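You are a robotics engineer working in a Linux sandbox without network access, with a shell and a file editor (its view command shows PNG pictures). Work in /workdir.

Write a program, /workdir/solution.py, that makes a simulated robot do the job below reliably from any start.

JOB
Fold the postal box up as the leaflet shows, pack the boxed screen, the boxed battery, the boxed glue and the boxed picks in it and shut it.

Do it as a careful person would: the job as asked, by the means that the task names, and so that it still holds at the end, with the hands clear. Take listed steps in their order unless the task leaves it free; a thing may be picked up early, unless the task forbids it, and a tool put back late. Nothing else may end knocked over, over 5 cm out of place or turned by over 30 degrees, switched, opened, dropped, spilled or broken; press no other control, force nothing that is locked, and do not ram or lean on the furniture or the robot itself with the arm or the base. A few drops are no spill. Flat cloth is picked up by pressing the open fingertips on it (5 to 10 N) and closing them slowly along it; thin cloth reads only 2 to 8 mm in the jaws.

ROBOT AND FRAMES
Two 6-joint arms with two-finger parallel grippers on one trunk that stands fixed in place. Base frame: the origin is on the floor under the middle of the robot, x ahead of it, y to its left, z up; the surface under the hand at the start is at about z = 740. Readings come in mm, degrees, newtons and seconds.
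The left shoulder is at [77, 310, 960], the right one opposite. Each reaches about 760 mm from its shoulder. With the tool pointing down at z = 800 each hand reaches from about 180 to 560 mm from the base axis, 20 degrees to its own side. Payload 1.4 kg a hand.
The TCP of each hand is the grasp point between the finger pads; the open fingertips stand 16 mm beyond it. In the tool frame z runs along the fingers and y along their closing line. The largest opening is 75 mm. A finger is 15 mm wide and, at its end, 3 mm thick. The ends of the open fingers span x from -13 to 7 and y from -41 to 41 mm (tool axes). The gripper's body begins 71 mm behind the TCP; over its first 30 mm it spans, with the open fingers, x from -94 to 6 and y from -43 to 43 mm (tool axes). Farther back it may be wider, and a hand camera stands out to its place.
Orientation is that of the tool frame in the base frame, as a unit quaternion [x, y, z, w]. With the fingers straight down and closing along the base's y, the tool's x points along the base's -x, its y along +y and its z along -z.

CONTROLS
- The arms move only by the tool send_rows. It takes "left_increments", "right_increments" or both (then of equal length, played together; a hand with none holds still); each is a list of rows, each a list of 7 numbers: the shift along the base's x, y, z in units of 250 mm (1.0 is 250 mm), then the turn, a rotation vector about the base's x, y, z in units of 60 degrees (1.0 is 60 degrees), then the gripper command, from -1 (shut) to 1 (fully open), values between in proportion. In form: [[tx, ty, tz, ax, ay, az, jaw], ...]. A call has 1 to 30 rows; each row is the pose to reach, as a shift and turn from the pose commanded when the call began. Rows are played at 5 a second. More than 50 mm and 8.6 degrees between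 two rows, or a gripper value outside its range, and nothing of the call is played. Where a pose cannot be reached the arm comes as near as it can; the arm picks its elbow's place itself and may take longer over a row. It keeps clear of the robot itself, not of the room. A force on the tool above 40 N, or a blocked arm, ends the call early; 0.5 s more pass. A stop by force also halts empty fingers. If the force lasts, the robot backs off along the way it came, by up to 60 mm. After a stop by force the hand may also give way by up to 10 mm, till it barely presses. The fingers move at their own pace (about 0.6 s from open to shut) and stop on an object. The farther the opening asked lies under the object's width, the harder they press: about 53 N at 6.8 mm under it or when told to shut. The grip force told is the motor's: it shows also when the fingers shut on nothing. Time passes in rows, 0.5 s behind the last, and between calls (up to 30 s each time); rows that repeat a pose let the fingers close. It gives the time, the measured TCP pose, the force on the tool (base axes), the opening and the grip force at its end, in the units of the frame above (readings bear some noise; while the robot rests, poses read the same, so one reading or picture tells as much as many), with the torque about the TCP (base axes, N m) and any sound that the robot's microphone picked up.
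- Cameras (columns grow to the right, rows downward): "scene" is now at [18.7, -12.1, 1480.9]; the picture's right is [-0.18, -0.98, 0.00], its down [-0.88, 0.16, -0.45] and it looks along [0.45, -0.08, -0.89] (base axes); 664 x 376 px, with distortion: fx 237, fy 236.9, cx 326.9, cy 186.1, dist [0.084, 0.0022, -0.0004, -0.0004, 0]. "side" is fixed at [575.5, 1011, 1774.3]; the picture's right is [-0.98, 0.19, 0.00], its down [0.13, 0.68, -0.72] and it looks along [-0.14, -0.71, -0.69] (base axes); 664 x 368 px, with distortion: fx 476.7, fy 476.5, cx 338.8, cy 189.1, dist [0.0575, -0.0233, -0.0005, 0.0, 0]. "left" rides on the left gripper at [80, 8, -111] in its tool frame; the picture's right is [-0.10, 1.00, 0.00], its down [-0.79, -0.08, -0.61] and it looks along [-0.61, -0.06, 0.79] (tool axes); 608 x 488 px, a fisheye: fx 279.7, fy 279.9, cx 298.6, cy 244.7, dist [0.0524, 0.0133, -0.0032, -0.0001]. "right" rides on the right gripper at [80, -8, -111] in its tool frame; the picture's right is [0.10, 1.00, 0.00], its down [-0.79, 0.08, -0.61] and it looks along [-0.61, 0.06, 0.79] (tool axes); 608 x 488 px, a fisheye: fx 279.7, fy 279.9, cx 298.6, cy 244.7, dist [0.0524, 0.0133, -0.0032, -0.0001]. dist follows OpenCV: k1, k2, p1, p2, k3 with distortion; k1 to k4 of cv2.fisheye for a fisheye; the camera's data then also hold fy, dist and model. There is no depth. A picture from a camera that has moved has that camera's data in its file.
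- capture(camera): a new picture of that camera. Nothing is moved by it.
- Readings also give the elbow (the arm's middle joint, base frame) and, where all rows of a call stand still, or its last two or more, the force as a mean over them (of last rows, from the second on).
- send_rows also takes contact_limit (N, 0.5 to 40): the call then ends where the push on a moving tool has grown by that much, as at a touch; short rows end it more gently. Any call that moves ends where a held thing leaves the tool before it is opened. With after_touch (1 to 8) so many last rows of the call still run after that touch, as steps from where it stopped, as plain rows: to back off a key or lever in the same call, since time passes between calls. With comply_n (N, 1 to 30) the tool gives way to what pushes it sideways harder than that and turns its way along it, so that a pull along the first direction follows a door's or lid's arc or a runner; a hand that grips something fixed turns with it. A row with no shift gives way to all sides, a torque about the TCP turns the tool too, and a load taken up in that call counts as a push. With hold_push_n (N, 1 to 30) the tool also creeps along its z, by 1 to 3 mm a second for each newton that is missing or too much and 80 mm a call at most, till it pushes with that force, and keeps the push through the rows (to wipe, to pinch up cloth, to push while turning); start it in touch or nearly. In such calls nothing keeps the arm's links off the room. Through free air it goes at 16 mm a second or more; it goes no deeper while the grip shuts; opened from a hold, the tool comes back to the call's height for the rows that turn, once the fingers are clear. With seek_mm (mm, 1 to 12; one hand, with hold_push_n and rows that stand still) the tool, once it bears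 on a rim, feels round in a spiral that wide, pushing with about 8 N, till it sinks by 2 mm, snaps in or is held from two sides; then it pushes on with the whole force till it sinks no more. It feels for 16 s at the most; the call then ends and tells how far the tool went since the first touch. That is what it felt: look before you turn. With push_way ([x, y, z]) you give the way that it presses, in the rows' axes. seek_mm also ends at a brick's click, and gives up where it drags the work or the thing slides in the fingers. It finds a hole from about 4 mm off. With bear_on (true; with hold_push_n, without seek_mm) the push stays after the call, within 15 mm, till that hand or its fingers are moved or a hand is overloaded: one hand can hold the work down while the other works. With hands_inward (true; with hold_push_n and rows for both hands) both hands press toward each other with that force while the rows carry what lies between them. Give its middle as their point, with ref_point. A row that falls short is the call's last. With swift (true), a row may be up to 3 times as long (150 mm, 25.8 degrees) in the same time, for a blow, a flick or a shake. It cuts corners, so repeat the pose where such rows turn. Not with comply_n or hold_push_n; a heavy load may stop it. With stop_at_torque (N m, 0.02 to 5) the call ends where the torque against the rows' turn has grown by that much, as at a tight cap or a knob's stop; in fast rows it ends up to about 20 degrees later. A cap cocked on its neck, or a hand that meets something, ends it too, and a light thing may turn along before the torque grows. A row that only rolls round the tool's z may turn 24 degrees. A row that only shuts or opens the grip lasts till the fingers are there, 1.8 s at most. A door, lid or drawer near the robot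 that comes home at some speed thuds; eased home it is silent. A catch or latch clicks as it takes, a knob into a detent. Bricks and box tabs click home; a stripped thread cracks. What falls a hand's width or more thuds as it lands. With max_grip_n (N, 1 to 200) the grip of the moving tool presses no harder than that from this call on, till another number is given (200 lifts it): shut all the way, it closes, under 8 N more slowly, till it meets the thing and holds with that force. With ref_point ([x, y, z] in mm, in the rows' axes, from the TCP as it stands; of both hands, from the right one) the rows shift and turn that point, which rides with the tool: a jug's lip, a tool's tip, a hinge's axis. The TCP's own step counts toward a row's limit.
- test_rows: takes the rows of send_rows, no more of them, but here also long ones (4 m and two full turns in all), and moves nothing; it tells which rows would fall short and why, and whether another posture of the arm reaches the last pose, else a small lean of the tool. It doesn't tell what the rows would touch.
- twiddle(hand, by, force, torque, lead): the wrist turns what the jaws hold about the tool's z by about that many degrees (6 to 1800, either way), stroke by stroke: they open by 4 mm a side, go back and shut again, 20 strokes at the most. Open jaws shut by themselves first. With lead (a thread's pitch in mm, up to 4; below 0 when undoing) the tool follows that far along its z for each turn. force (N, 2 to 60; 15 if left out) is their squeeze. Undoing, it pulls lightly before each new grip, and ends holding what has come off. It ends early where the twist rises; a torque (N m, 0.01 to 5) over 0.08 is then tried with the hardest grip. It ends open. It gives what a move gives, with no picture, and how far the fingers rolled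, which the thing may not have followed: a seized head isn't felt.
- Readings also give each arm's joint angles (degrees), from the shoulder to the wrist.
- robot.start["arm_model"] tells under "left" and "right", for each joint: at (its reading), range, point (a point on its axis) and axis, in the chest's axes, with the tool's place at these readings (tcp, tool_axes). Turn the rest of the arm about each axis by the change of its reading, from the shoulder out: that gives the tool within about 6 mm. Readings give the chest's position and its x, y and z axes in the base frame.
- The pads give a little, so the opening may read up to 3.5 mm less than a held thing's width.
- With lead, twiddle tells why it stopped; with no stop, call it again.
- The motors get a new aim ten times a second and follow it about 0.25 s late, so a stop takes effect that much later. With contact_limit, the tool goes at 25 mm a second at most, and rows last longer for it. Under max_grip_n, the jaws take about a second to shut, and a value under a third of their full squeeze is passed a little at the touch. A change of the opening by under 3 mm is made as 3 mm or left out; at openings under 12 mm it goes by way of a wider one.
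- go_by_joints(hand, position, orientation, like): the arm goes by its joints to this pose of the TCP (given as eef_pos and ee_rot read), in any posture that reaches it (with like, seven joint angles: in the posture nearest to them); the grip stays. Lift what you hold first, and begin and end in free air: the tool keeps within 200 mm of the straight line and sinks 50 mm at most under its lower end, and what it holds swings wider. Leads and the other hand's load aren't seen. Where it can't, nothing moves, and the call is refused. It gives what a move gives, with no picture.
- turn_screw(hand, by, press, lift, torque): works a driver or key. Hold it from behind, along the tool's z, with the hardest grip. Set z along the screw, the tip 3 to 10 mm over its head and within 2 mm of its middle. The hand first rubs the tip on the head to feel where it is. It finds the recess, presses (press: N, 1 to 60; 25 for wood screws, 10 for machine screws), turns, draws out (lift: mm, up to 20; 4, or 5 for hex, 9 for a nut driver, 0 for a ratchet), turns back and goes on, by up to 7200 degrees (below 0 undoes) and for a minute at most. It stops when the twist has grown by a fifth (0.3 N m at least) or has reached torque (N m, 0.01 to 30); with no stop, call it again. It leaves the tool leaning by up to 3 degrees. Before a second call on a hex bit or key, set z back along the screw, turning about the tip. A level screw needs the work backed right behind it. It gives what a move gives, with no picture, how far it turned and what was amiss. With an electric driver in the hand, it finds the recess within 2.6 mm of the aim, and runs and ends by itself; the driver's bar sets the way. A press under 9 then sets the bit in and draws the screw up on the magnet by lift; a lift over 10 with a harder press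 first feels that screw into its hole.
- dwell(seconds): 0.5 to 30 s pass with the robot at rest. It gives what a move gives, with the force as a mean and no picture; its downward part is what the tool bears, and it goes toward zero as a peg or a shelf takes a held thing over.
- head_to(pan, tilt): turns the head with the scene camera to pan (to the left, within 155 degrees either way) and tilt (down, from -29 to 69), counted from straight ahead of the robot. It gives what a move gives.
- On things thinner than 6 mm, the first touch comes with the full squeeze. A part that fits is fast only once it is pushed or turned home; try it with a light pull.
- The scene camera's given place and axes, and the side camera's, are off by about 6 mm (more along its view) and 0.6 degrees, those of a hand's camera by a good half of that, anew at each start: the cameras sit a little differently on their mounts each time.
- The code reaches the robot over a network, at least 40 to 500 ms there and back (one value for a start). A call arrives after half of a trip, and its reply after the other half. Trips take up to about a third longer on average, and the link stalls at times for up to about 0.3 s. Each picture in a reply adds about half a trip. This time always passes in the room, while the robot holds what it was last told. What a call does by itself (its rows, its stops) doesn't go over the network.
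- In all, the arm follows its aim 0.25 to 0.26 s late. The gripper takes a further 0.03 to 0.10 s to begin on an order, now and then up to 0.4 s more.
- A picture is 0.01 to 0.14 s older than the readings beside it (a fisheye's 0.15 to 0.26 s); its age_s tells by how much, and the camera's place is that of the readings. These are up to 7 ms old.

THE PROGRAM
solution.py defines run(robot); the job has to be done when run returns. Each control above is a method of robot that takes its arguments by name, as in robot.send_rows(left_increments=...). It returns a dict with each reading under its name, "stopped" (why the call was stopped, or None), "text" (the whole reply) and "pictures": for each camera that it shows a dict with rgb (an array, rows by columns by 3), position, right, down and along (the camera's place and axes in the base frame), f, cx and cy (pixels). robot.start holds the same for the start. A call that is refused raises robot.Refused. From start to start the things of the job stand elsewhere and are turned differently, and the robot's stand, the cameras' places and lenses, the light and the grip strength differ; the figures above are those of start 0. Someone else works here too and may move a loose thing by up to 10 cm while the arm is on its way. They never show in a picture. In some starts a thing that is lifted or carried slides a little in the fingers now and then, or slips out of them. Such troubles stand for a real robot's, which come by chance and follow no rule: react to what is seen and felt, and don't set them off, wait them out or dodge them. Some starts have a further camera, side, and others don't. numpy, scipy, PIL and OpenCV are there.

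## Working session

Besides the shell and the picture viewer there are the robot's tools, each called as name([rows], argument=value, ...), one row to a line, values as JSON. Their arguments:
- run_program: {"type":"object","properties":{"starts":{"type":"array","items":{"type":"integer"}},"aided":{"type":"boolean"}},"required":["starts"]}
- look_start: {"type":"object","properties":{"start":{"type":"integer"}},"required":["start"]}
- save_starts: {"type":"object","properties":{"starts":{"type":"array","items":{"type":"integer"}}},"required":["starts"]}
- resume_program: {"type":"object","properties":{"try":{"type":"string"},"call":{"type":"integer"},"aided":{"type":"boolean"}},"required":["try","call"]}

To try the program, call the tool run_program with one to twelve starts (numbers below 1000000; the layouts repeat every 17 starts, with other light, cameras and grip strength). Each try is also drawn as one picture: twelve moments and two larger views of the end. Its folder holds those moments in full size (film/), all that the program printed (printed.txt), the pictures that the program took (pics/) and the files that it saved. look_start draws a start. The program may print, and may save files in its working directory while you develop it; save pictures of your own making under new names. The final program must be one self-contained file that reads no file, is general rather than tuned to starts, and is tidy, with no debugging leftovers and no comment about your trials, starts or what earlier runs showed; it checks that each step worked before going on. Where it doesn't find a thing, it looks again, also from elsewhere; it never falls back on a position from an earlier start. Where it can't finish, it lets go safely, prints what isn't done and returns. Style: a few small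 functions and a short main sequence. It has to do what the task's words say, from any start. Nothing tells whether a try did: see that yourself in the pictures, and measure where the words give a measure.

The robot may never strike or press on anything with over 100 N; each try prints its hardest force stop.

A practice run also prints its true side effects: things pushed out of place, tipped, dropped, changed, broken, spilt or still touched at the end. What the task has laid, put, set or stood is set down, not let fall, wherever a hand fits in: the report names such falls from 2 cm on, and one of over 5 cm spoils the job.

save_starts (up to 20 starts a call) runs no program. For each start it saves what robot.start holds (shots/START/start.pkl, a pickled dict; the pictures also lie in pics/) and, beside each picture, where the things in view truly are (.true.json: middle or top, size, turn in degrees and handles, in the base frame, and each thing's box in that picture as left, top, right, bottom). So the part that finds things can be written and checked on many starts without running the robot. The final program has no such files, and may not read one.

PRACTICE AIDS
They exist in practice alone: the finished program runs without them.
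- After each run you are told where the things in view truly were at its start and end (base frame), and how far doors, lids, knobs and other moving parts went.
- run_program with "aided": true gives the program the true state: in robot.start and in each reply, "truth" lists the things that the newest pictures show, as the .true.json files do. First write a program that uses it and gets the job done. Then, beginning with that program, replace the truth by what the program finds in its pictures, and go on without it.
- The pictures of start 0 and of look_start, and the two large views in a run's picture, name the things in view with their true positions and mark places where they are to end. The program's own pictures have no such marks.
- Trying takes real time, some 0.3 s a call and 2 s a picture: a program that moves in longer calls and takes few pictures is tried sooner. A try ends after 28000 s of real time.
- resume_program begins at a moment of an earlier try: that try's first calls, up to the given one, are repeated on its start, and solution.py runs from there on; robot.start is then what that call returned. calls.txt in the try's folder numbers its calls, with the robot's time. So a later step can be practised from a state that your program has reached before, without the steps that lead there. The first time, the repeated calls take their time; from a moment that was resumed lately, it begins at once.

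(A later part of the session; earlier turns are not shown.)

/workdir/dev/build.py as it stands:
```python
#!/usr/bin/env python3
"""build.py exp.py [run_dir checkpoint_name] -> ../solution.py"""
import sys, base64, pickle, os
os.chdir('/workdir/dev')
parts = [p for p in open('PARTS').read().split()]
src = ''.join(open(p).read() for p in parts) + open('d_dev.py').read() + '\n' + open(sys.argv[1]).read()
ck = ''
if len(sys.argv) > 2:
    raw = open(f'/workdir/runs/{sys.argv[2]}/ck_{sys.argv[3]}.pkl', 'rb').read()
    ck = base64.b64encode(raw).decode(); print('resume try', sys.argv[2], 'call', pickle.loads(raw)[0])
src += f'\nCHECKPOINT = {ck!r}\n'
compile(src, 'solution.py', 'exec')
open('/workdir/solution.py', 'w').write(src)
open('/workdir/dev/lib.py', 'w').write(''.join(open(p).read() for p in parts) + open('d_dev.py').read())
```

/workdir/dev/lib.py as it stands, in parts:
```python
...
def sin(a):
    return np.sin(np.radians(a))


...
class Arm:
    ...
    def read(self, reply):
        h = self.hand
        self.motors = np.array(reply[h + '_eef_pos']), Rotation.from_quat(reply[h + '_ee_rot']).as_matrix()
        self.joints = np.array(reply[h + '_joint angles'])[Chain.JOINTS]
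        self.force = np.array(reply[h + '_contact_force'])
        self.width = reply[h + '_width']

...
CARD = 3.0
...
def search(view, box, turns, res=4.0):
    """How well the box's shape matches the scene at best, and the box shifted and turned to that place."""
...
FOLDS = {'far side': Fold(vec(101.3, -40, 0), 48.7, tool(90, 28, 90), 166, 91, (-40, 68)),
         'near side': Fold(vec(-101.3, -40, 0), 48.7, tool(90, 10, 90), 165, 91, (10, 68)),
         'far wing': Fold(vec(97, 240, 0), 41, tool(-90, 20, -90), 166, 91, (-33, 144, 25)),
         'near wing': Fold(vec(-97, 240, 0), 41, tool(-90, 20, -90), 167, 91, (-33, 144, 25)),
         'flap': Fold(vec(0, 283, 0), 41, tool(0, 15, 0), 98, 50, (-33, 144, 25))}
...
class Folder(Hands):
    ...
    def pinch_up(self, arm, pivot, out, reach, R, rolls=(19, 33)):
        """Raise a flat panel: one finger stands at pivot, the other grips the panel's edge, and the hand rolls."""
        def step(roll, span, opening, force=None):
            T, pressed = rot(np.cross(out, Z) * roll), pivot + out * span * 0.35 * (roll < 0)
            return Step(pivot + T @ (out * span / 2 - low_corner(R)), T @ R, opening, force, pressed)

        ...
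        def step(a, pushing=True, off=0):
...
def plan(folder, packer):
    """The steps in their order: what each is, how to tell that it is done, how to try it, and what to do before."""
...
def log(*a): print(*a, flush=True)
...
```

View /tmp/a.png

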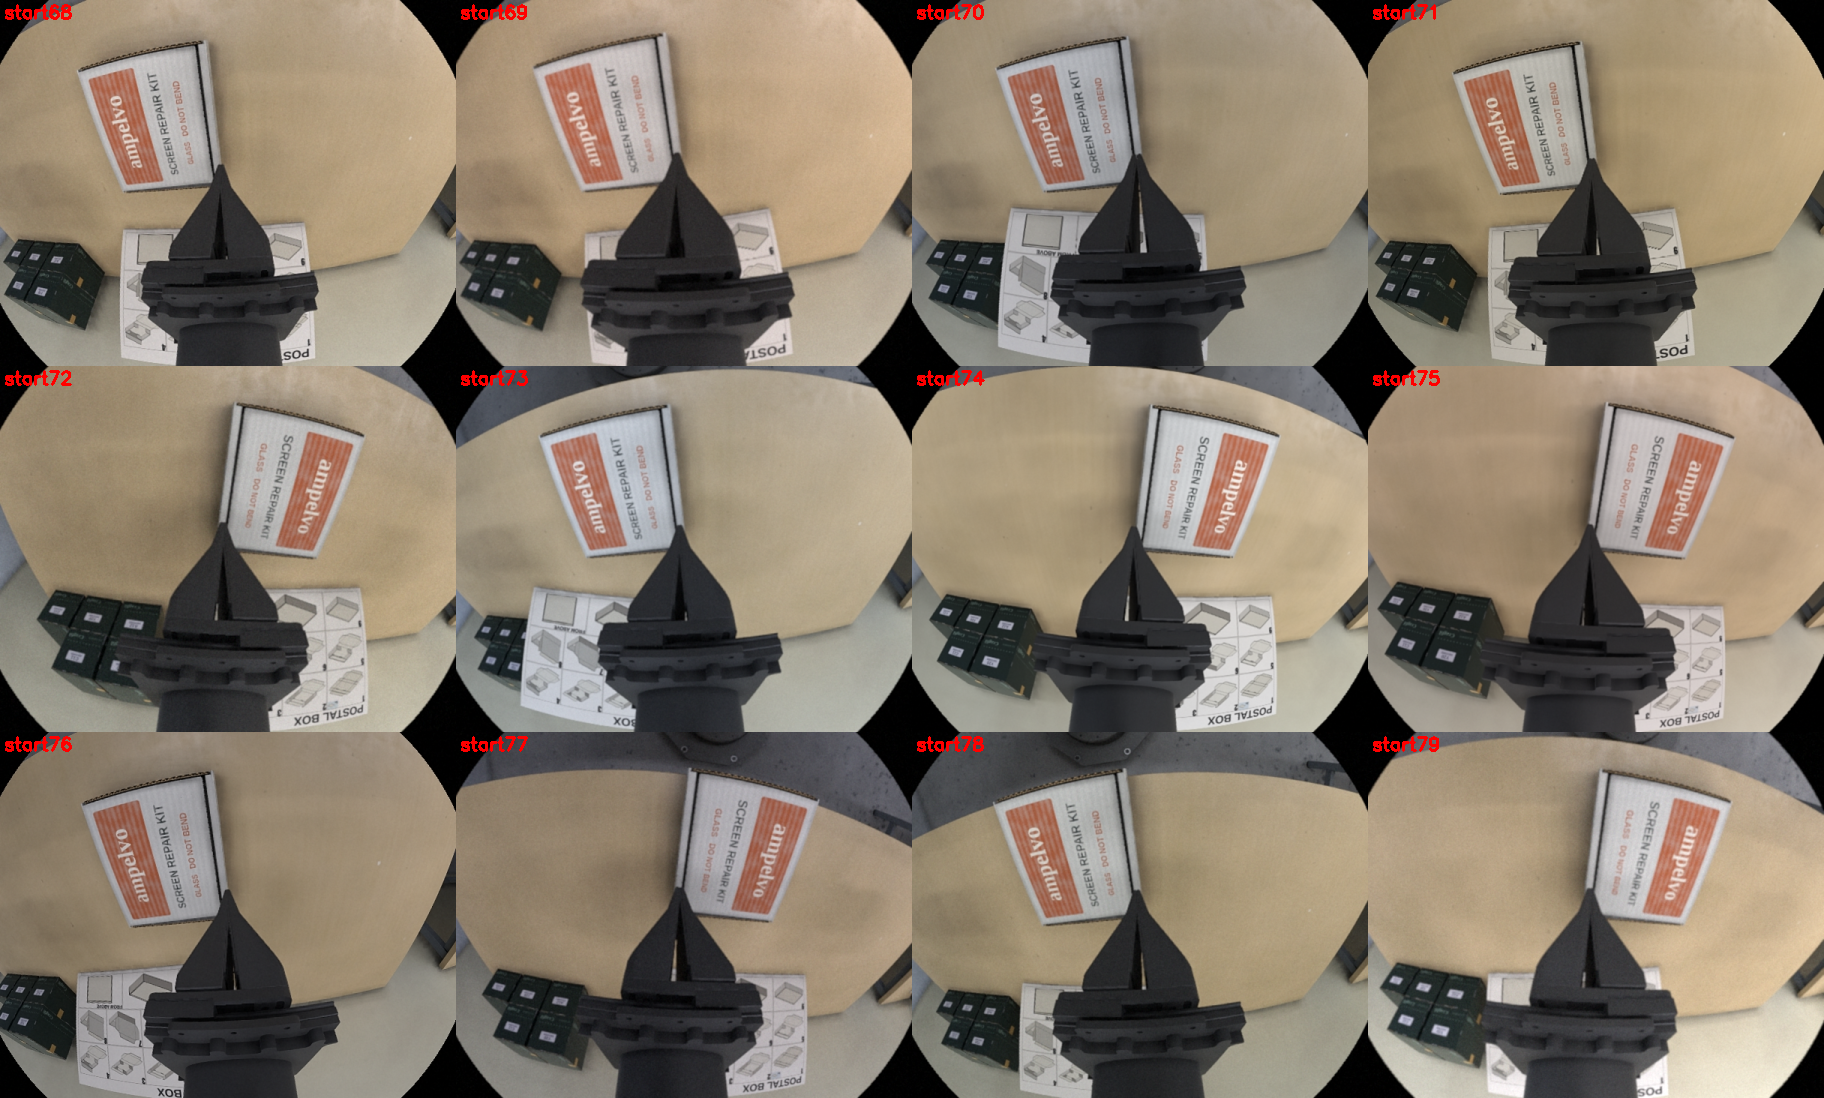

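```bash
cd /workdir/dev && awk '/== 9 /,/== 10 /' ../runs/084_start73/log.txt | cut -c1-165; grep edge ../runs/084_start73/log.txt; echo; grep -B6 -A6 HALT ../runs/084_start77/log.txt | cut -c1-330
```

```text
[309] == 9 fold the near wing
[311] look r [387.9  29.4] -0.9 q0.90 | 383,35,741 -180 t0 | NW 0/0
  . [313] landed: tip [-121.8  238.5    0.1] F [-1.2  0.  23.6] w 58.3
  . [314] closed: tip [-121.3  238.2    0.5] F [-1.8  1.2 23.2] w 56.0
  . [315] roll 19 w 56.0: tip [-108.   237.9   10.3] F [-4.3  1.3 30.4] w 49.4
  . [317] landed: tip [-125.7  237.3    1.5] F [-1.4  0.5 22.9] w 61.9
  . [318] closed: tip [-123.2  237.3    1.6] F [ 1.3  0.8 17.6] w 51.8
  . [319] roll 33 w 51.8: tip [-104.9  236.5   12.8] F [-0.9  1.5 29.1] w 42.1
[323] look r [388.6  29.6] -1.2 q0.90 | 383,35,741 180 t0 | NW 6/0
  . [329] pushed: tip [-26.5 237.2  16. ] F [-0.6  0.5  0.3] w 74.5
[335] look r [388.1  28.9] -1.1 q0.90 | 383,35,741 180 t0 | NW 6/1
  . [337] landed: tip [-122.6  238.2    0.8] F [-1.5 -0.4 22.8] w 58.7
  . [338] closed: tip [-121.4  237.9    0.3] F [-0.6  0.5 24.2] w 54.8
  . [339] roll 19 w 54.8: tip [-106.8  238.1    9.7] F [-3.4  0.2 26.3] w 45.5
  . [341] landed: tip [-125.   237.5    1.8] F [-0.4 -0.5 20.2] w 61.0
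  . [342] closed: tip [-121.2  237.2    1.9] F [ 1.1 -0.2 17.3] w 51.4
  . [343] roll 33 w 51.4: tip [-104.  237.   13.] F [-1.1  0.9 30.6] w 41.8
[347] look r [389.3  28.7] -1.4 q0.90 | 383,35,741 180 t0 | NW 10/1
  . [353] pushed: tip [-26.8 237.1  15.9] F [-0.2 -0.4 -0.4] w 74.9
[359] look r [387.8  29.4] -1.2 q0.89 | 383,35,741 180 t0 | NW 1/1
  . [361] landed: tip [-120.7  238.     0.9] F [-2.2 -0.6 22.6] w 58.3
  . [362] closed: tip [-120.3  238.     1.1] F [ 0.2 -1.1 23. ] w 54.1
  . [363] roll 19 w 54.1: tip [-106.1  237.5    9.9] F [-2.5  1.  26.7] w 45.4
  . [365] landed: tip [-124.6  237.     2.5] F [-0.3 -0.8 20.7] w 60.8
  . [366] closed: tip [-120.2  236.6    2.7] F [ 0.1 -1.4 13.5] w 49.0
  . [367] roll 33 w 49.0: tip [-104.3  236.8   12.8] F [-1.5  2.1 28.3] w 39.7
[371] look r [388.6  28.9] -1.6 q0.92 | 382,35,741 180 t0 | NW 6/0 FBE 77/85
  . [377] pushed: tip [-26.2 236.9  15.6] F [-0.3  0.2 -0.1] w 74.6
[383] look r [387.1  29.3] -1.4 q0.90 | 382,35,741 180 t0 | NW 2/1
  . [385] landed: tip [-121.1  238.     0.5] F [-1.1 -0.9 21.6] w 58.0
  . [386] closed: tip [-119.1  238.     0.5] F [-2.8  0.5 23. ] w 53.2
  . [387] roll 19 w 53.2: tip [-105.8  237.9   10.4] F [-3.7  1.8 24.1] w 46.2
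  . [389] landed: tip [-121.8  236.9    2.4] F [ 0.4 -1.1 17.1] w 59.9
  . [390] closed: tip [-119.   237.5    2.1] F [ 0.6 -1.7 13.8] w 50.8
  . [391] roll 33 w 50.8: tip [-101.9  237.2   12.7] F [-1.8  0.7 30. ] w 40.6
[395] look r [387.5  29.4] -1.6 q0.93 | 381,35,741 180 t0 | NW 6/0
  . [401] pushed: tip [-26.  237.3  17.1] F [-1.5  0.1  0.1] w 75.0
[407] look r [386.6  29.5] -1.5 q0.88 | 381,35,741 179 t0 | NW 5/1
  . [409] landed: tip [-121.7  238.6    0.4] F [-1.6  0.5 22.6] w 58.1
  . [410] closed: tip [-119.5  238.1    1.3] F [-1.3  0.4 21.1] w 51.4
  . [411] roll 19 w 51.4: tip [-104.7  238.2    9.8] F [-1.4  0.2 24.5] w 41.5
  . [413] landed: tip [-124.1  238.     2.6] F [-0.5  0.6 20.2] w 57.7
  . [414] closed: tip [-123.   238.3    2.4] F [ 1.4  0.3 19.4] w 38.8
  . [415] roll 33 w 38.8: tip [-109.9  237.8   11.9] F [-2.6  1.3 31.8] w 37.3
[419] look r [387.4  28.3] -2.3 q0.91 | 382,34,741 179 t0 | NW 15/12
  . [425] pushed: tip [-28.2 235.3  17.1] F [-1.6 -1.2  3.9] w 75.0
[431] look r [387.1  28.2] -2.1 q0.89 | 382,34,741 179 t0 | NW 89/89
[431] == 10 fold the flap
edge 247.0

[56] close picks miss 0.5 [ 538.4 -269.6  740.   112.9] | [537.0, -264.0, 748.0] -67.0 t0
[59] grip picks w 44.0 err [-0.2 -0.2  0.5] lean 0.0
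[62] put picks w 44.0 err [-1.   0.1 -0.5] [ 0.2 -0.4  2.2]
[64] close picks miss 0.6 [ 341.  -419.   740.   180.9] | [343.0, -416.0, 748.0] 1.0 t0
centre from [465.3  16.   -1.4] off [-77.3 -44.    1.4] shifts [-76.1 -44.1 -83.8 -44. ]
   [69] stopped: stopped in row 15 (left hand): the force on the tool passed its limit at 40 N (the readings are from after the stop); the commanded pose is now the measured one
HALT stopped in row 15 (left hand): the force on the tool passed its limit at 40 N (the readings are from after the stop); the commanded pose is now the measured one ['<lambda>:1652', 'centre:1586', 'slide:1386', 'follow:289']
   [73] TIGHT hands 306 platform 105 joints 2
   [76] TIGHT hands 672 platform 172 joints 2
[78] look S [399.4 -21.7] -2.1 q1.00 | 396,-16,742 -1 t0 | 
centre from [399.4 -21.7  -2.1] off [-11.4  -6.3   2.1] shifts [ -9.7  -6.3 -21.1  -6.1]
[82] slide right way [-12.5 -10.5] lag [1.7 1.2 0.6] F [ 4.4  1.  11.1] left way [-27.  -10.4] lag [-7.2 -3.3  1.7] F [ 9.4  7.6 24.4]
[83] slide right way [-12.5 -10.5] lag [2.9 2.  0.8] F [ 3.6 -1.6 13.4] left way [-27.  -10.4] lag [-4.4 -1.8  1.6] F [10.8  8.3 24. ]
```

```bash
cd /workdir/dev && cat pin.py e42.py; cd ../runs; for d in 084_* 082_*; do echo -n "$d "; awk '/== 9 /,/== 10 /' $d/log.txt | grep -v 'slide\|centre' | awk '/landed|closed|roll/ {gsub(/[][]/," "); for(i=1;i<=NF;i++) if($i=="tip") printf "%s(%s,%s w%s) ", substr($3,1,1), $(i+1), $(i+3), $NF; n++} /look/ && n>=6 {print $NF; exit}'; done
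```

```text
import sys, re, glob
for d in sorted(glob.glob(f'/workdir/runs/{sys.argv[1]}_start*')):
    L = open(d + '/log.txt').read().split('\n'); step = ''; cur = []; out = {}
    for l in L:
        m = re.search(r'== (\d+) (.*)', l)
        if m: step = m[2].replace('fold the ', '')
        m = re.search(r'(landed|closed|roll \d+).*tip \[(.*?)\] F \[(.*?)\] w ([\d.]+)', l)
        if m: cur.append((m[1], float(m[4]), [float(x) for x in m[2].split()], [float(x) for x in m[3].split()]))
        elif cur and ' look ' in l:
            res = l.split('|')[-1].split()[:2]
            out.setdefault(step, []).append('(' + ' '.join(f'{w:.0f}' for k, w, *_ in cur if k != 'landed') + f' z{cur[1][2][2]:.0f} F{cur[1][3][2]:.0f})' + (res[1].split('/')[-1] if len(res) > 1 else '?')); cur = []
    print(d[-2:], ' | '.join(k[:9] + ' ' + ' '.join(v) for k, v in out.items() if len(sys.argv) < 3 or any(a in k for a in sys.argv[2:])))
NOTES = False
def main(robot, state):
    global NOTES
    first, job, packer = state; rig = job.rig; rig.robot = robot
    name, *step = plan(job, packer)[first + 1]
    step[0]()
    fold = FOLDS['near wing']; out = -X
    go = Job.go; count = [0]
    def slow(self, arm, *steps, **o):
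        global NOTES
        count[0] += 1
        if count[0] < 8: return go(self, arm, *steps, **o)
        NOTES = True
        for s in steps:
            go(self, arm, s, **o); note(self, arm, f'step {count[0]}')
    Job.go = slow
    job.pinch_up(job.back, fold.at - 12.5 * out + CARD * Z, out, fold.length + 12.5, fold.R)
084_start68 l(-122.1,0.6 w58.3) c(-121.5,0.3 w48.0) r(-108.7,9.1 w40.8) l(-124.6,3. w54.0) c(-122.3,3.2 w46.8) r(-106.9,12.3 w37.4) 10/8
084_start69 l(-121.6,0.3 w58.9) c(-120.8,0.3 w50.8) r(-108.8,9.3 w44.3) l(-124.2,1.8 w57.4) c(-120.9,1.9 w45.0) r(-108.,13.2 w42.2) 17/17
084_start70 l(-120.1,2. w58.4) c(-121.2,1.4 w51.4) r(-109.5,11.5 w49.7) l(-123.3,2.3 w57.4) c(-122.6,2.6 w50.8) r(-106.5,14.9 w45.8) 19/24
084_start71 l(-121.1,2.2 w58.3) c(-121.4,2.3 w49.7) r(-111.5,11.9 w48.2) l(-125.1,2.9 w55.8) c(-123.5,3.2 w48.2) r(-108.5,15. w43.6) 18/23
084_start72 l(-122.4,-0.2 w58.1) c(-122.9,-0.3 w56.5) r(-108.1,10.5 w46.6) l(-126.2,2.2 w62.1) c(-122.2,2. w45.2) r(-108.3,14.4 w42.5) 15/17
084_start73 l(-121.8,0.1 w58.3) c(-121.3,0.5 w56.0) r(-108.,10.3 w49.4) l(-125.7,1.5 w61.9) c(-123.2,1.6 w51.8) r(-104.9,12.8 w42.1) 6/0
084_start74 l(-122.,1.6 w57.8) c(-122.4,1. w43.4) r(-111.5,8.9 w42.4) l(-126.3,1.7 w50.2) c(-123.2,2. w39.8) r(-110.,11.9 w36.8) 16/15
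084_start75 l(-120.9,0.2 w58.7) c(-121.6,-0.6 w49.5) r(-111.2,9.8 w48.0) l(-122.9,1.8 w55.7) c(-122.,1.6 w48.6) r(-108.3,13.9 w43.8) 19/23
084_start76 l(-122.,1.4 w58.2) c(-122.6,0.6 w50.1) r(-110.8,10.3 w48.6) l(-127.2,2.9 w56.1) c(-123.3,2.9 w47.4) r(-110.,13.7 w42.0) 18/23
084_start77 l(-120.3,-0.7 w58.0) c(-116.1,0. w46.5) r(-106.6,9.6 w45.3) l(-118.2,1.7 w52.4) c(-114.7,1.7 w45.6) r(-102.3,12.9 w42.2) 15/23
084_start78 l(-120.,1. w58.2) c(-117.5,0.6 w49.5) r(-106.9,10.2 w48.0) l(-120.1,2.2 w55.9) c(-117.3,2.1 w47.5) r(-103.3,13.5 w43.6) 17/24
084_start79 l(-120.4,1.3 w58.1) c(-118.9,1.5 w46.0) r(-109.5,9.8 w44.6) l(-121.6,2.7 w52.6) c(-119.2,2.7 w40.9) r(-109.9,12.4 w36.5) 17/17
082_start43 l(-121.1,-1.1 w58.4) c(-114.7,0. w46.1) r(-106.4,9. w44.1) l(-118.4,1.6 w52.9) c(-116.9,1.7 w40.0) r(-107.1,11.2 w36.5) 14/17
082_start54 l(-119.8,1.4 w58.2) c(-118.9,1.6 w48.8) r(-109.7,10.6 w47.1) l(-120.7,2.7 w54.3) c(-118.1,2.6 w47.8) r(-105.1,13.9 w43.9) 19/23
082_start55 l(-120.9,1.4 w58.3) c(-120.6,0.8 w44.1) r(-110.1,10. w42.9) l(-121.9,2.6 w50.2) c(-120.5,2.4 w42.6) r(-106.8,13.3 w39.4) 17/19
082_start56 l(-121.9,2.6 w58.5) c(-122.3,2.1 w44.5) r(-111.3,10.4 w43.5) l(-125.4,2.5 w50.3) c(-123.1,2.7 w41.8) r(-110.6,13.4 w36.4) 15/14
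082_start57 l(-122.9,1.2 w58.0) c(-122.4,1.3 w48.4) r(-111.9,9.6 w46.8) l(-126.7,2.6 w54.6) c(-126.3,2. w45.9) r(-112.1,12.3 w42.2) 15/21
082_start58 l(-120.8,0.8 w58.7) c(-120.6,0.8 w45.0) r(-110.1,10.2 w43.9) l(-122.3,2. w51.1) c(-120.3,2. w43.0) r(-109.1,13. w37.4) 15/15
082_start59 l(-121.8,1.1 w57.9) c(-121.9,0.2 w45.0) r(-109.6,10. w43.8) l(-124.5,2.3 w51.0) c(-120.9,2.4 w41.7) r(-106.7,12.4 w39.6) 14/14
082_start60 l(-119.9,0. w58.0) c(-115.7,0.1 w46.4) r(-106.1,8.9 w45.2) l(-117.2,1.1 w52.7) c(-114.7,1.4 w45.8) r(-102.5,12. w41.9) 15/22
082_start61 l(-120.,-0.3 w58.8) c(-118.3,0.2 w52.1) r(-106.4,10.6 w50.4) l(-119.4,1.8 w58.0) c(-117.3,1.7 w51.0) r(-102.3,14.1 w44.2) 16/25
082_start62 l(-119.6,2. w58.4) c(-120.3,0.6 w50.0) r(-110.,10.8 w48.4) l(-122.2,2.4 w56.0) c(-120.7,2.4 w48.0) r(-109.1,13.9 w41.4) 19/22
082_start66 l(-119.2,0.8 w58.5) c(-114.7,0.4 w47.1) r(-106.2,9.6 w46.0) l(-118.5,0.7 w53.2) c(-114.9,1.3 w45.2) r(-102.9,12.6 w41.0) 4/22
082_start67 l(-119.1,0.6 w58.0) c(-114.7,0.6 w46.7) r(-106.8,9.8 w44.4) l(-120.6,1.8 w52.5) c(-116.3,1.9 w42.3) r(-105.6,11.9 w38.6) 18/20
```

```bash
cd /workdir/dev && cat > e44.py <<'EOF'
NOTES = False
def main(robot, state):
    global NOTES
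    first, job, packer = state; rig = job.rig; rig.robot = robot
    name, *step = plan(job, packer)[first + 1]
    step[0]()
    fold = FOLDS['near wing']; out = -X
    NOTES = True
    job.pinch_up(job.back, fold.at - 12.5 * out + CARD * Z, out, fold.length + 12.5, fold.R)
    step[0]()
EOF
python3 build.py e44.py 084_start73 9
```

```text
resume try 084_start73 call 309
```

resume_program(try="084_start73", call=309, aided=true)

```text
start 73: the program ran to its end; ended at 921 s after 20 calls; force stops 0; side effects: none; picture: runs/085_start73/film.png
truly, at the start (base frame, mm): postal box middle [404.0, 89.0, 741.0], turned 147.0 degrees; boxed screen middle [414.0, 417.0, 749.0], turned -104.0 degrees; postal box inside top [403.0, 87.0, 743.0], turned 147.0 degrees; boxed battery middle [586.0, 399.0, 749.0], turned -174.0 degrees; boxed glue middle [600.0, -414.0, 750.0], turned 67.0 degrees; boxed picks middle [363.0, -335.0, 748.0], turned -120.0 degrees; postal box right side middle [298.0, 157.0, 741.0], turned to 0.0 degrees (shut 90.0, open 0.0); postal box right back ear middle [241.0, 68.0, 741.0], turned to 0.0 degrees (shut 90.0, open 0.0); postal box right front ear middle [356.0, 247.0, 741.0], turned to -0.0 degrees (shut 90.0, open 0.0); postal box back wall middle [347.0, 0.0, 741.0], turned to -0.0 degrees (shut 90.0, open 0.0); postal box front wall middle [461.0, 178.0, 741.0], turned to -0.0 degrees (shut 90.0, open 0.0); postal box wall top middle [476.0, 201.0, 741.0], turned to -0.0 degrees (shut 90.0, open 0.0); postal box right lid wing middle [194.0, -25.0, 741.0], turned to 0.0 degrees (shut 90.0, open 0.0); postal box inner wall middle [490.0, 224.0, 741.0], turned to -0.0 degrees (shut 90.0, open 0.0);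 postal box lid middle [293.0, -85.0, 741.0], turned to -0.0 degrees (shut 90.0, open 0.0); postal box left side middle [510.0, 21.0, 741.0], turned to 0.0 degrees (shut 90.0, open 0.0)
truly, at the end (base frame, mm): postal box middle [383.0, 35.0, 741.0], turned 180.0 degrees; boxed screen middle [414.0, 417.0, 749.0], turned -104.0 degrees; postal box inside top [383.0, 33.0, 743.0], turned 180.0 degrees; boxed battery middle [586.0, 399.0, 749.0], turned -174.0 degrees; boxed glue middle [600.0, -414.0, 750.0], turned 67.0 degrees; boxed picks middle [334.0, -432.0, 748.0], turned -89.0 degrees; postal box lid middle [382.0, -171.0, 751.0], turned to -0.8 degrees (shut 90.0, open 0.0); postal box lid flap middle [382.0, -265.0, 765.0], turned to 22.3 degrees (shut 90.0, open 0.0); postal box left lid wing middle [480.0, -173.0, 770.0], turned to 89.2 degrees (shut 90.0, open 0.0); postal box right lid wing middle [267.0, -174.0, 751.0], turned to 0.2 degrees (shut 90.0, open 0.0); postal box back wall middle [383.0, -71.0, 744.0], turned to 4.9 degrees (shut 90.0, open 0.0); postal box right back ear middle [308.0, -45.0, 765.0], turned to 85.5 degrees (shut 90.0, open 0.0); postal box left back ear middle [457.0, -46.0, 765.0], turned to 85.1 degrees (shut 90.0, open 0.0); postal box wall top middle [383.0, 114.0, 789.0], turned to 94.8 degrees (shut 90.0, open 0.0); postal box front wall middle [383.0, 117.0, 766.0], turned to 89.4 degrees (shut 90.0, open 0.0); postal box inner wall middle [383.0, 110.0, 765.0], turned to 84.4 degrees (shut 90.0, open 0.0)
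truly, parts that move: postal box right side turns from 90 (shut) to 0 (open) degrees: 0 at the start, 0 to 161.9 on the way, 90.1 at the end; postal box right back ear turns from 90 (shut) to 0 (open) degrees: 0 at the start, -78.9 to 161.9 on the way, 85.5 at the end; postal box right front ear turns from 90 (shut) to 0 (open) degrees: -0 at the start, -78.9 to 161.9 on the way, 89.6 at the end; postal box back wall turns from 90 (shut) to 0 (open) degrees: -0 at the start, -0.6 to 90.5 on the way, 4.9 at the end; postal box front wall turns from 90 (shut) to 0 (open) degrees: -0 at the start, -0.1 to 90.3 on the way, 89.4 at the end; postal box wall top turns from 90 (shut) to 0 (open) degrees: -0 at the start, -0 to 97.5 on the way, 94.8 at the end; postal box right lid wing turns from 90 (shut) to 0 (open) degrees: 0 at the start, 0 to 0.2 on the way, 0.2 at the end; postal box inner wall turns from 90 (shut) to 0 (open) degrees: -0 at the start, -0.1 to 110.7 on the way, 84.4 at the end
```

```bash
cd /workdir/dev && ./lg 085_start73; python3 vw.py 085_start73 3 2.2 170,110,450,310 311-330
```

```text
085_start73
[311] look r [388.2  29.6] -0.9 q0.90 | 383,35,741 -180 t0 | NW 0/0
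[314] landed: tip [-121.7  238.1    0.2] F [-1.2 -0.8 23. ] w 58.3 g 0 | 383,35,748 -180 t5 | flap 22 NBE 86 back 5 FW 89 top 95 front 89 NS 90 inner 84
[316] closed: tip [-121.3  237.8    0.6] F [-2.2  0.  23.9] w 56.2 g 15 | 383,35,748 -180 t5 | flap 22 NBE 86 back 5 FW 89 top 95 front 89 NS 90 inner 84
[318] roll 19 w 56.2: tip [-107.8  237.9   10.4] F [-3.7  2.2 27.9] w 49.2 g 0 | 383,35,748 -180 t5 | flap 22 NBE 86 back 5 FW 89 top 95 front 89 NS 90 FBE 85
[321] landed: tip [-126.5  237.2    1.7] F [-0.8  1.2 21.2] w 62.9 g 0 | 383,35,748 180 t5 | flap 22 NBE 86 back 5 FW 89 top 95 front 89 NS 90 inner 84
[323] closed: tip [-121.6  236.8    1.9] F [ 1.2  0.9 16.5] w 53.0 g 9 | 383,35,748 180 t5 | flap 22 NBE 86 back 5 FW 89 top 95 front 89 NS 90 inner 84
[325] roll 33 w 53.0: tip [-103.8  236.7   13.2] F [-0.9  1.  30.5] w 42.8 g 0 | 383,35,748 180 t5 | flap 22 NBE 86 back 5 FW 89 top 95 FBE 85 front 89 NS 90
[329] look r [388.9  29. ] -1.3 q0.94 | 383,35,741 180 t0 | NW 0/0
8 (1320, 1848, 3)
```

View /tmp/a.png

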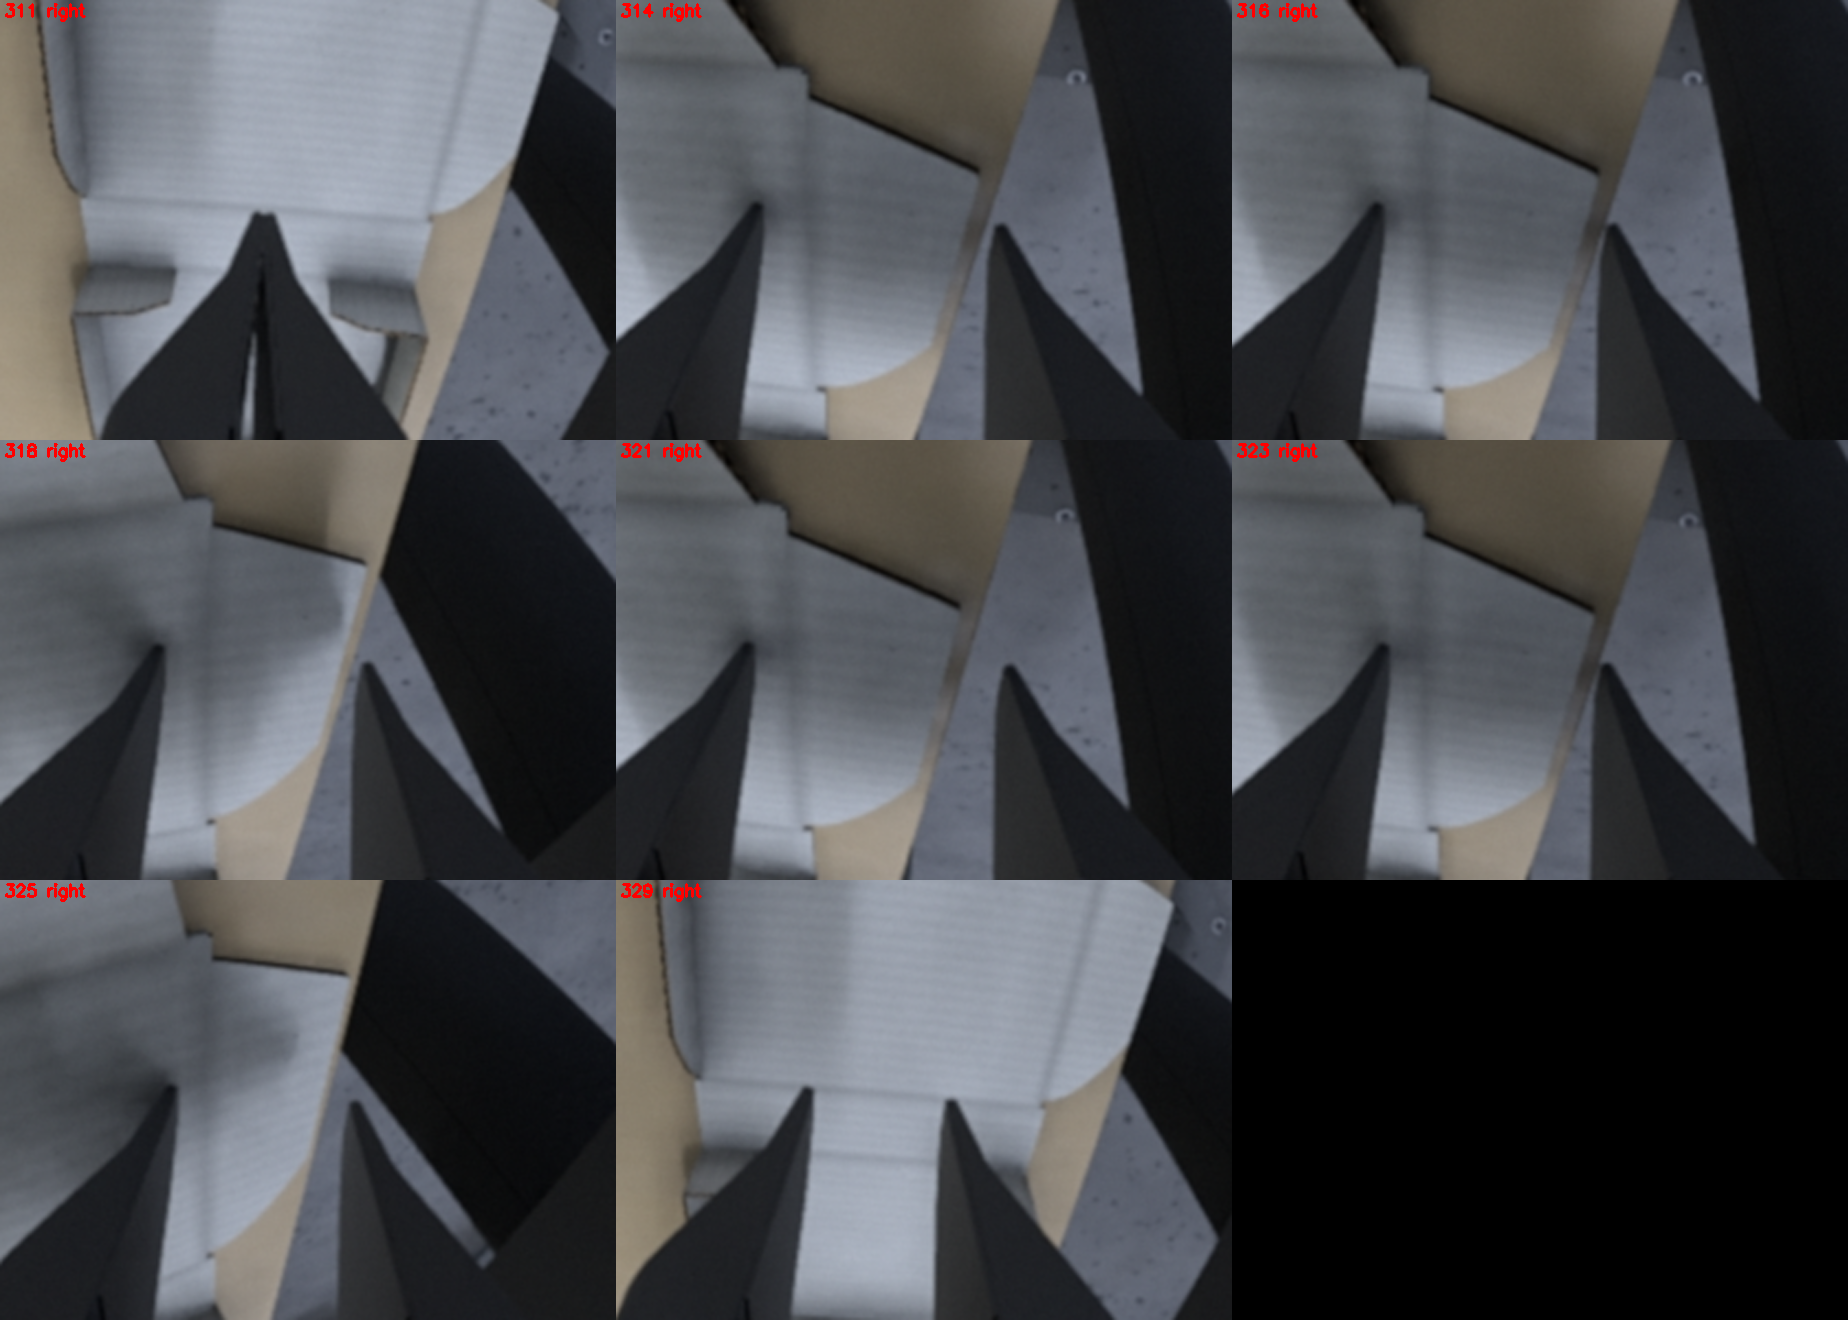

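```bash
cd /workdir/dev && cat > gap.py <<'EOF'
import sys, re, glob, numpy as np
rows = []
for d in sorted(d for r in sys.argv[1:] for d in glob.glob(f'/workdir/runs/{r}_start*')):
    txt = open(d + '/log.txt').read(); m = re.search(r'^edge ([\d.]+)', txt, re.M)
    if not m: continue
    edge = float(m[1]); step = ''; cur = []; last = None; s = int(d.split('start')[1])
    for l in txt.split('\n'):
        m = re.search(r'== (\d+) (.*)', l)
        if m: step = m[2]
        m = re.search(r'(landed|closed|roll \d+).*tip \[(.*?)\] F \[(.*?)\] w ([\d.]+)', l)
        if m: cur.append(float(m[4]))
        m = re.search(r'look . \[(.*?)\] ([-\d.]+)', l)
        if m:
            if cur and 'near' in step:
                x, turn, side = last; v, reach = (240, 138) if 'wing' in step else (-40, 150)
                res = l.split('|')[-1].split()[1].split('/')[-1]
                rows.append((step[-4:], round(x + side * v * np.sin(np.radians(turn)) - reach - edge), s, s % 17, edge, res, cur[1:3] + cur[4:6]))
            cur = []; xy = [float(a) for a in m[1].split()]; last = xy[0], float(m[2]), np.sign(xy[1])
for r in sorted(rows): print(*r)
EOF
./py gap.py 082 084; awk '/== 1 /,/== 2 /' ../runs/084_start75/log.txt | cut -c1-150
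```

```text
side -32 43 9 297.0 20 [58.9, 56.6, 56.6, 50.4]
side -32 66 15 292.0 24 [61.2, 59.3, 60.4, 54.3]
side -31 60 9 291.0 20 [58.9, 57.3, 57.4, 50.7]
side -30 61 10 290.0 23 [59.1, 57.4, 58.0, 52.4]
side -30 77 9 297.0 22 [58.6, 57.0, 57.7, 52.1]
side -29 78 10 291.0 24 [58.9, 57.3, 57.3, 52.6]
side -24 67 16 293.0 19 [56.8, 55.1, 53.4, 46.4]
side -3 73 5 247.0 22 [57.8, 55.8, 55.6, 49.4]
side -3 79 11 237.0 22 [58.3, 56.0, 55.9, 51.1]
side 1 62 11 236.0 19 [55.2, 53.0, 51.8, 48.0]
side 2 56 5 244.0 22 [59.5, 57.5, 58.5, 52.4]
side 13 74 6 230.0 19 [54.1, 52.9, 52.4, 47.9]
side 18 57 6 230.0 21 [58.3, 56.7, 57.0, 50.2]
side 44 70 2 187.0 20 [56.3, 54.9, 53.5, 49.0]
side 44 72 4 200.0 21 [57.2, 55.6, 56.2, 52.4]
side 49 58 7 193.0 20 [56.9, 55.4, 55.4, 49.3]
side 50 69 1 190.0 20 [58.3, 56.7, 56.4, 52.7]
side 51 76 8 183.0 21 [57.3, 55.8, 56.4, 52.2]
side 53 55 4 196.0 22 [58.6, 57.1, 57.4, 51.6]
side 53 75 7 192.0 20 [55.0, 53.5, 52.8, 48.8]
side 54 68 0 190.0 18 [57.8, 56.4, 55.7, 49.0]
side 56 71 3 184.0 20 [57.6, 56.2, 54.7, 50.8]
side 61 54 3 184.0 20 [56.6, 55.2, 54.7, 51.1]
side 63 59 8 182.0 14 [53.7, 52.5, 50.1, 43.5]
wing -19 43 9 297.0 17 [46.1, 44.1, 40.0, 36.5]
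wing -18 61 10 290.0 25 [52.1, 50.4, 51.0, 44.2]
wing -18 66 15 292.0 22 [47.1, 46.0, 45.2, 41.0]
wing -18 67 16 293.0 20 [46.7, 44.4, 42.3, 38.6]
wing -17 77 9 297.0 23 [46.5, 45.3, 45.6, 42.2]
wing -17 78 10 291.0 24 [49.5, 48.0, 47.5, 43.6]
wing -14 60 9 291.0 22 [46.4, 45.2, 45.8, 41.9]
wing -5 73 5 247.0 12 [51.4, 41.5, 38.8, 37.3]
wing -4 73 5 247.0 0 [53.2, 46.2, 50.8, 40.6]
wing -2 73 5 247.0 0 [54.1, 45.4, 49.0, 39.7]
wing -2 73 5 247.0 1 [54.8, 45.5, 51.4, 41.8]
wing -1 73 5 247.0 0 [56.0, 49.4, 51.8, 42.1]
wing 4 56 5 244.0 14 [44.5, 43.5, 41.8, 36.4]
wing 15 79 11 237.0 17 [46.0, 44.6, 40.9, 36.5]
wing 17 74 6 230.0 15 [43.4, 42.4, 39.8, 36.8]
wing 23 57 6 230.0 21 [48.4, 46.8, 45.9, 42.2]
wing 27 62 11 236.0 22 [50.0, 48.4, 48.0, 41.4]
wing 57 72 4 200.0 17 [56.5, 46.6, 45.2, 42.5]
wing 62 68 0 190.0 8 [48.0, 40.8, 46.8, 37.4]
wing 64 55 4 196.0 19 [44.1, 42.9, 42.6, 39.4]
wing 64 69 1 190.0 17 [50.8, 44.3, 45.0, 42.2]
wing 65 75 7 192.0 23 [49.5, 48.0, 48.6, 43.8]
wing 68 58 7 193.0 15 [45.0, 43.9, 43.0, 37.4]
wing 71 71 3 184.0 23 [49.7, 48.2, 48.2, 43.6]
wing 71 76 8 183.0 23 [50.1, 48.6, 47.4, 42.0]
wing 72 70 2 187.0 24 [51.4, 49.7, 50.8, 45.8]
wing 73 59 8 182.0 14 [45.0, 43.8, 41.7, 39.6]
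wing 76 54 3 184.0 23 [48.8, 47.1, 47.8, 43.9]
[100] == 1 fold the near side
[102] look r [386.4 -31. ] -4.0 q0.92 | 381,-30,742 -4 t0 | NS 0/0 NFE 0 NBE 0
centre from [386.4 -31.   -4. ] off [1.6 3.  4. ] shifts [  4.7   2.9 -17.    3.7]
[107] slide right way [6.2 0.3] lag [-0.7  2.5  0.4] F [-3.6 -1.3  3.7] left way [-22.8  -0.5] lag [-9.3 -1.5  1.9] F [10.1  1.5 22.5]
[108] slide right way [6.2 0.3] lag [-1.2  1.8  0.3] F [-1.3 -1.2  2.8] left way [-22.8  -0.5] lag [-1.2 -0.8  1.7] F [11.   3.8 22.2]
[112] look r [381.2 -28.1] -1.2 q0.92 | 378,-29,742 -1 t0 | 
centre from [381.2 -28.1  -1.2] off [6.8 0.1 1.2] shifts [7.7 0.1 1.1 0.2]
[117] slide right way [15.1 -1.3] lag [-1.1  6.4  2.1] F [-8.1 -0.5 12.8] left way [ 2.1 -1.5] lag [ 0.3 -0.1 -0.6] F [-0.5  0.7  3.9]
[118] slide right way [15.1 -1.3] lag [-3.7  6.3  1.7] F [-4.1 -2.7 15.4] left way [ 2.1 -1.5] lag [ 0.1  0.1 -0.6] F [-1.6  1.4  5. ]
[119] slide right way [15.1 -1.3] lag [-2.7  5.4  1.6] F [-3.9 -3.3 15.3] left way [ 2.1 -1.5] lag [ 0.   0.1 -0.6] F [-0.1  2.9  6.6]
[123] look r [393.3 -27.9] 0.6 q0.91 | 390,-29,742 1 t0 | 
[125] look r [394.4 -28.3] 0.8 q0.95 | 390,-29,742 1 t0 | NS 0/0 NFE 0 NBE 0
  . [127] landed: tip [-127.4  -39.    -1.4] F [ 2.7  1.9 23.1] w 66.0
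  . [128] closed: tip [-125.2  -39.4   -1.2] F [-0.9  1.1 22.8] w 55.0
  . [129] roll 19 w 55.0: tip [-118.3  -36.8    9.2] F [-7.5  0.9 25.3] w 53.5
  . [131] landed: tip [-128.5  -37.9    0. ] F [-2.1  0.5 21.7] w 60.9
  . [132] closed: tip [-125.3  -38.5   -0.1] F [-1.1  0.3 19.2] w 52.8
  . [133] roll 33 w 52.8: tip [-115.6  -36.2   13.2] F [-5.6  1.2 25.8] w 48.8
[137] look r [393.  -31.6] -0.1 q0.95 | 387,-30,742 0 t0 | NS 18/20 NFE 0 NBE 0
  . [143] pushed: tip [-22.7 -33.5  18.8] F [-8.8  1.  28.4] w 75.0
[149] look r [392.4 -31.2] 0.4 q0.86 | 388,-30,742 0 t0 | NS 89/89 NFE -42/-41 NBE -45
[149] == 2 turn the front ears in
```

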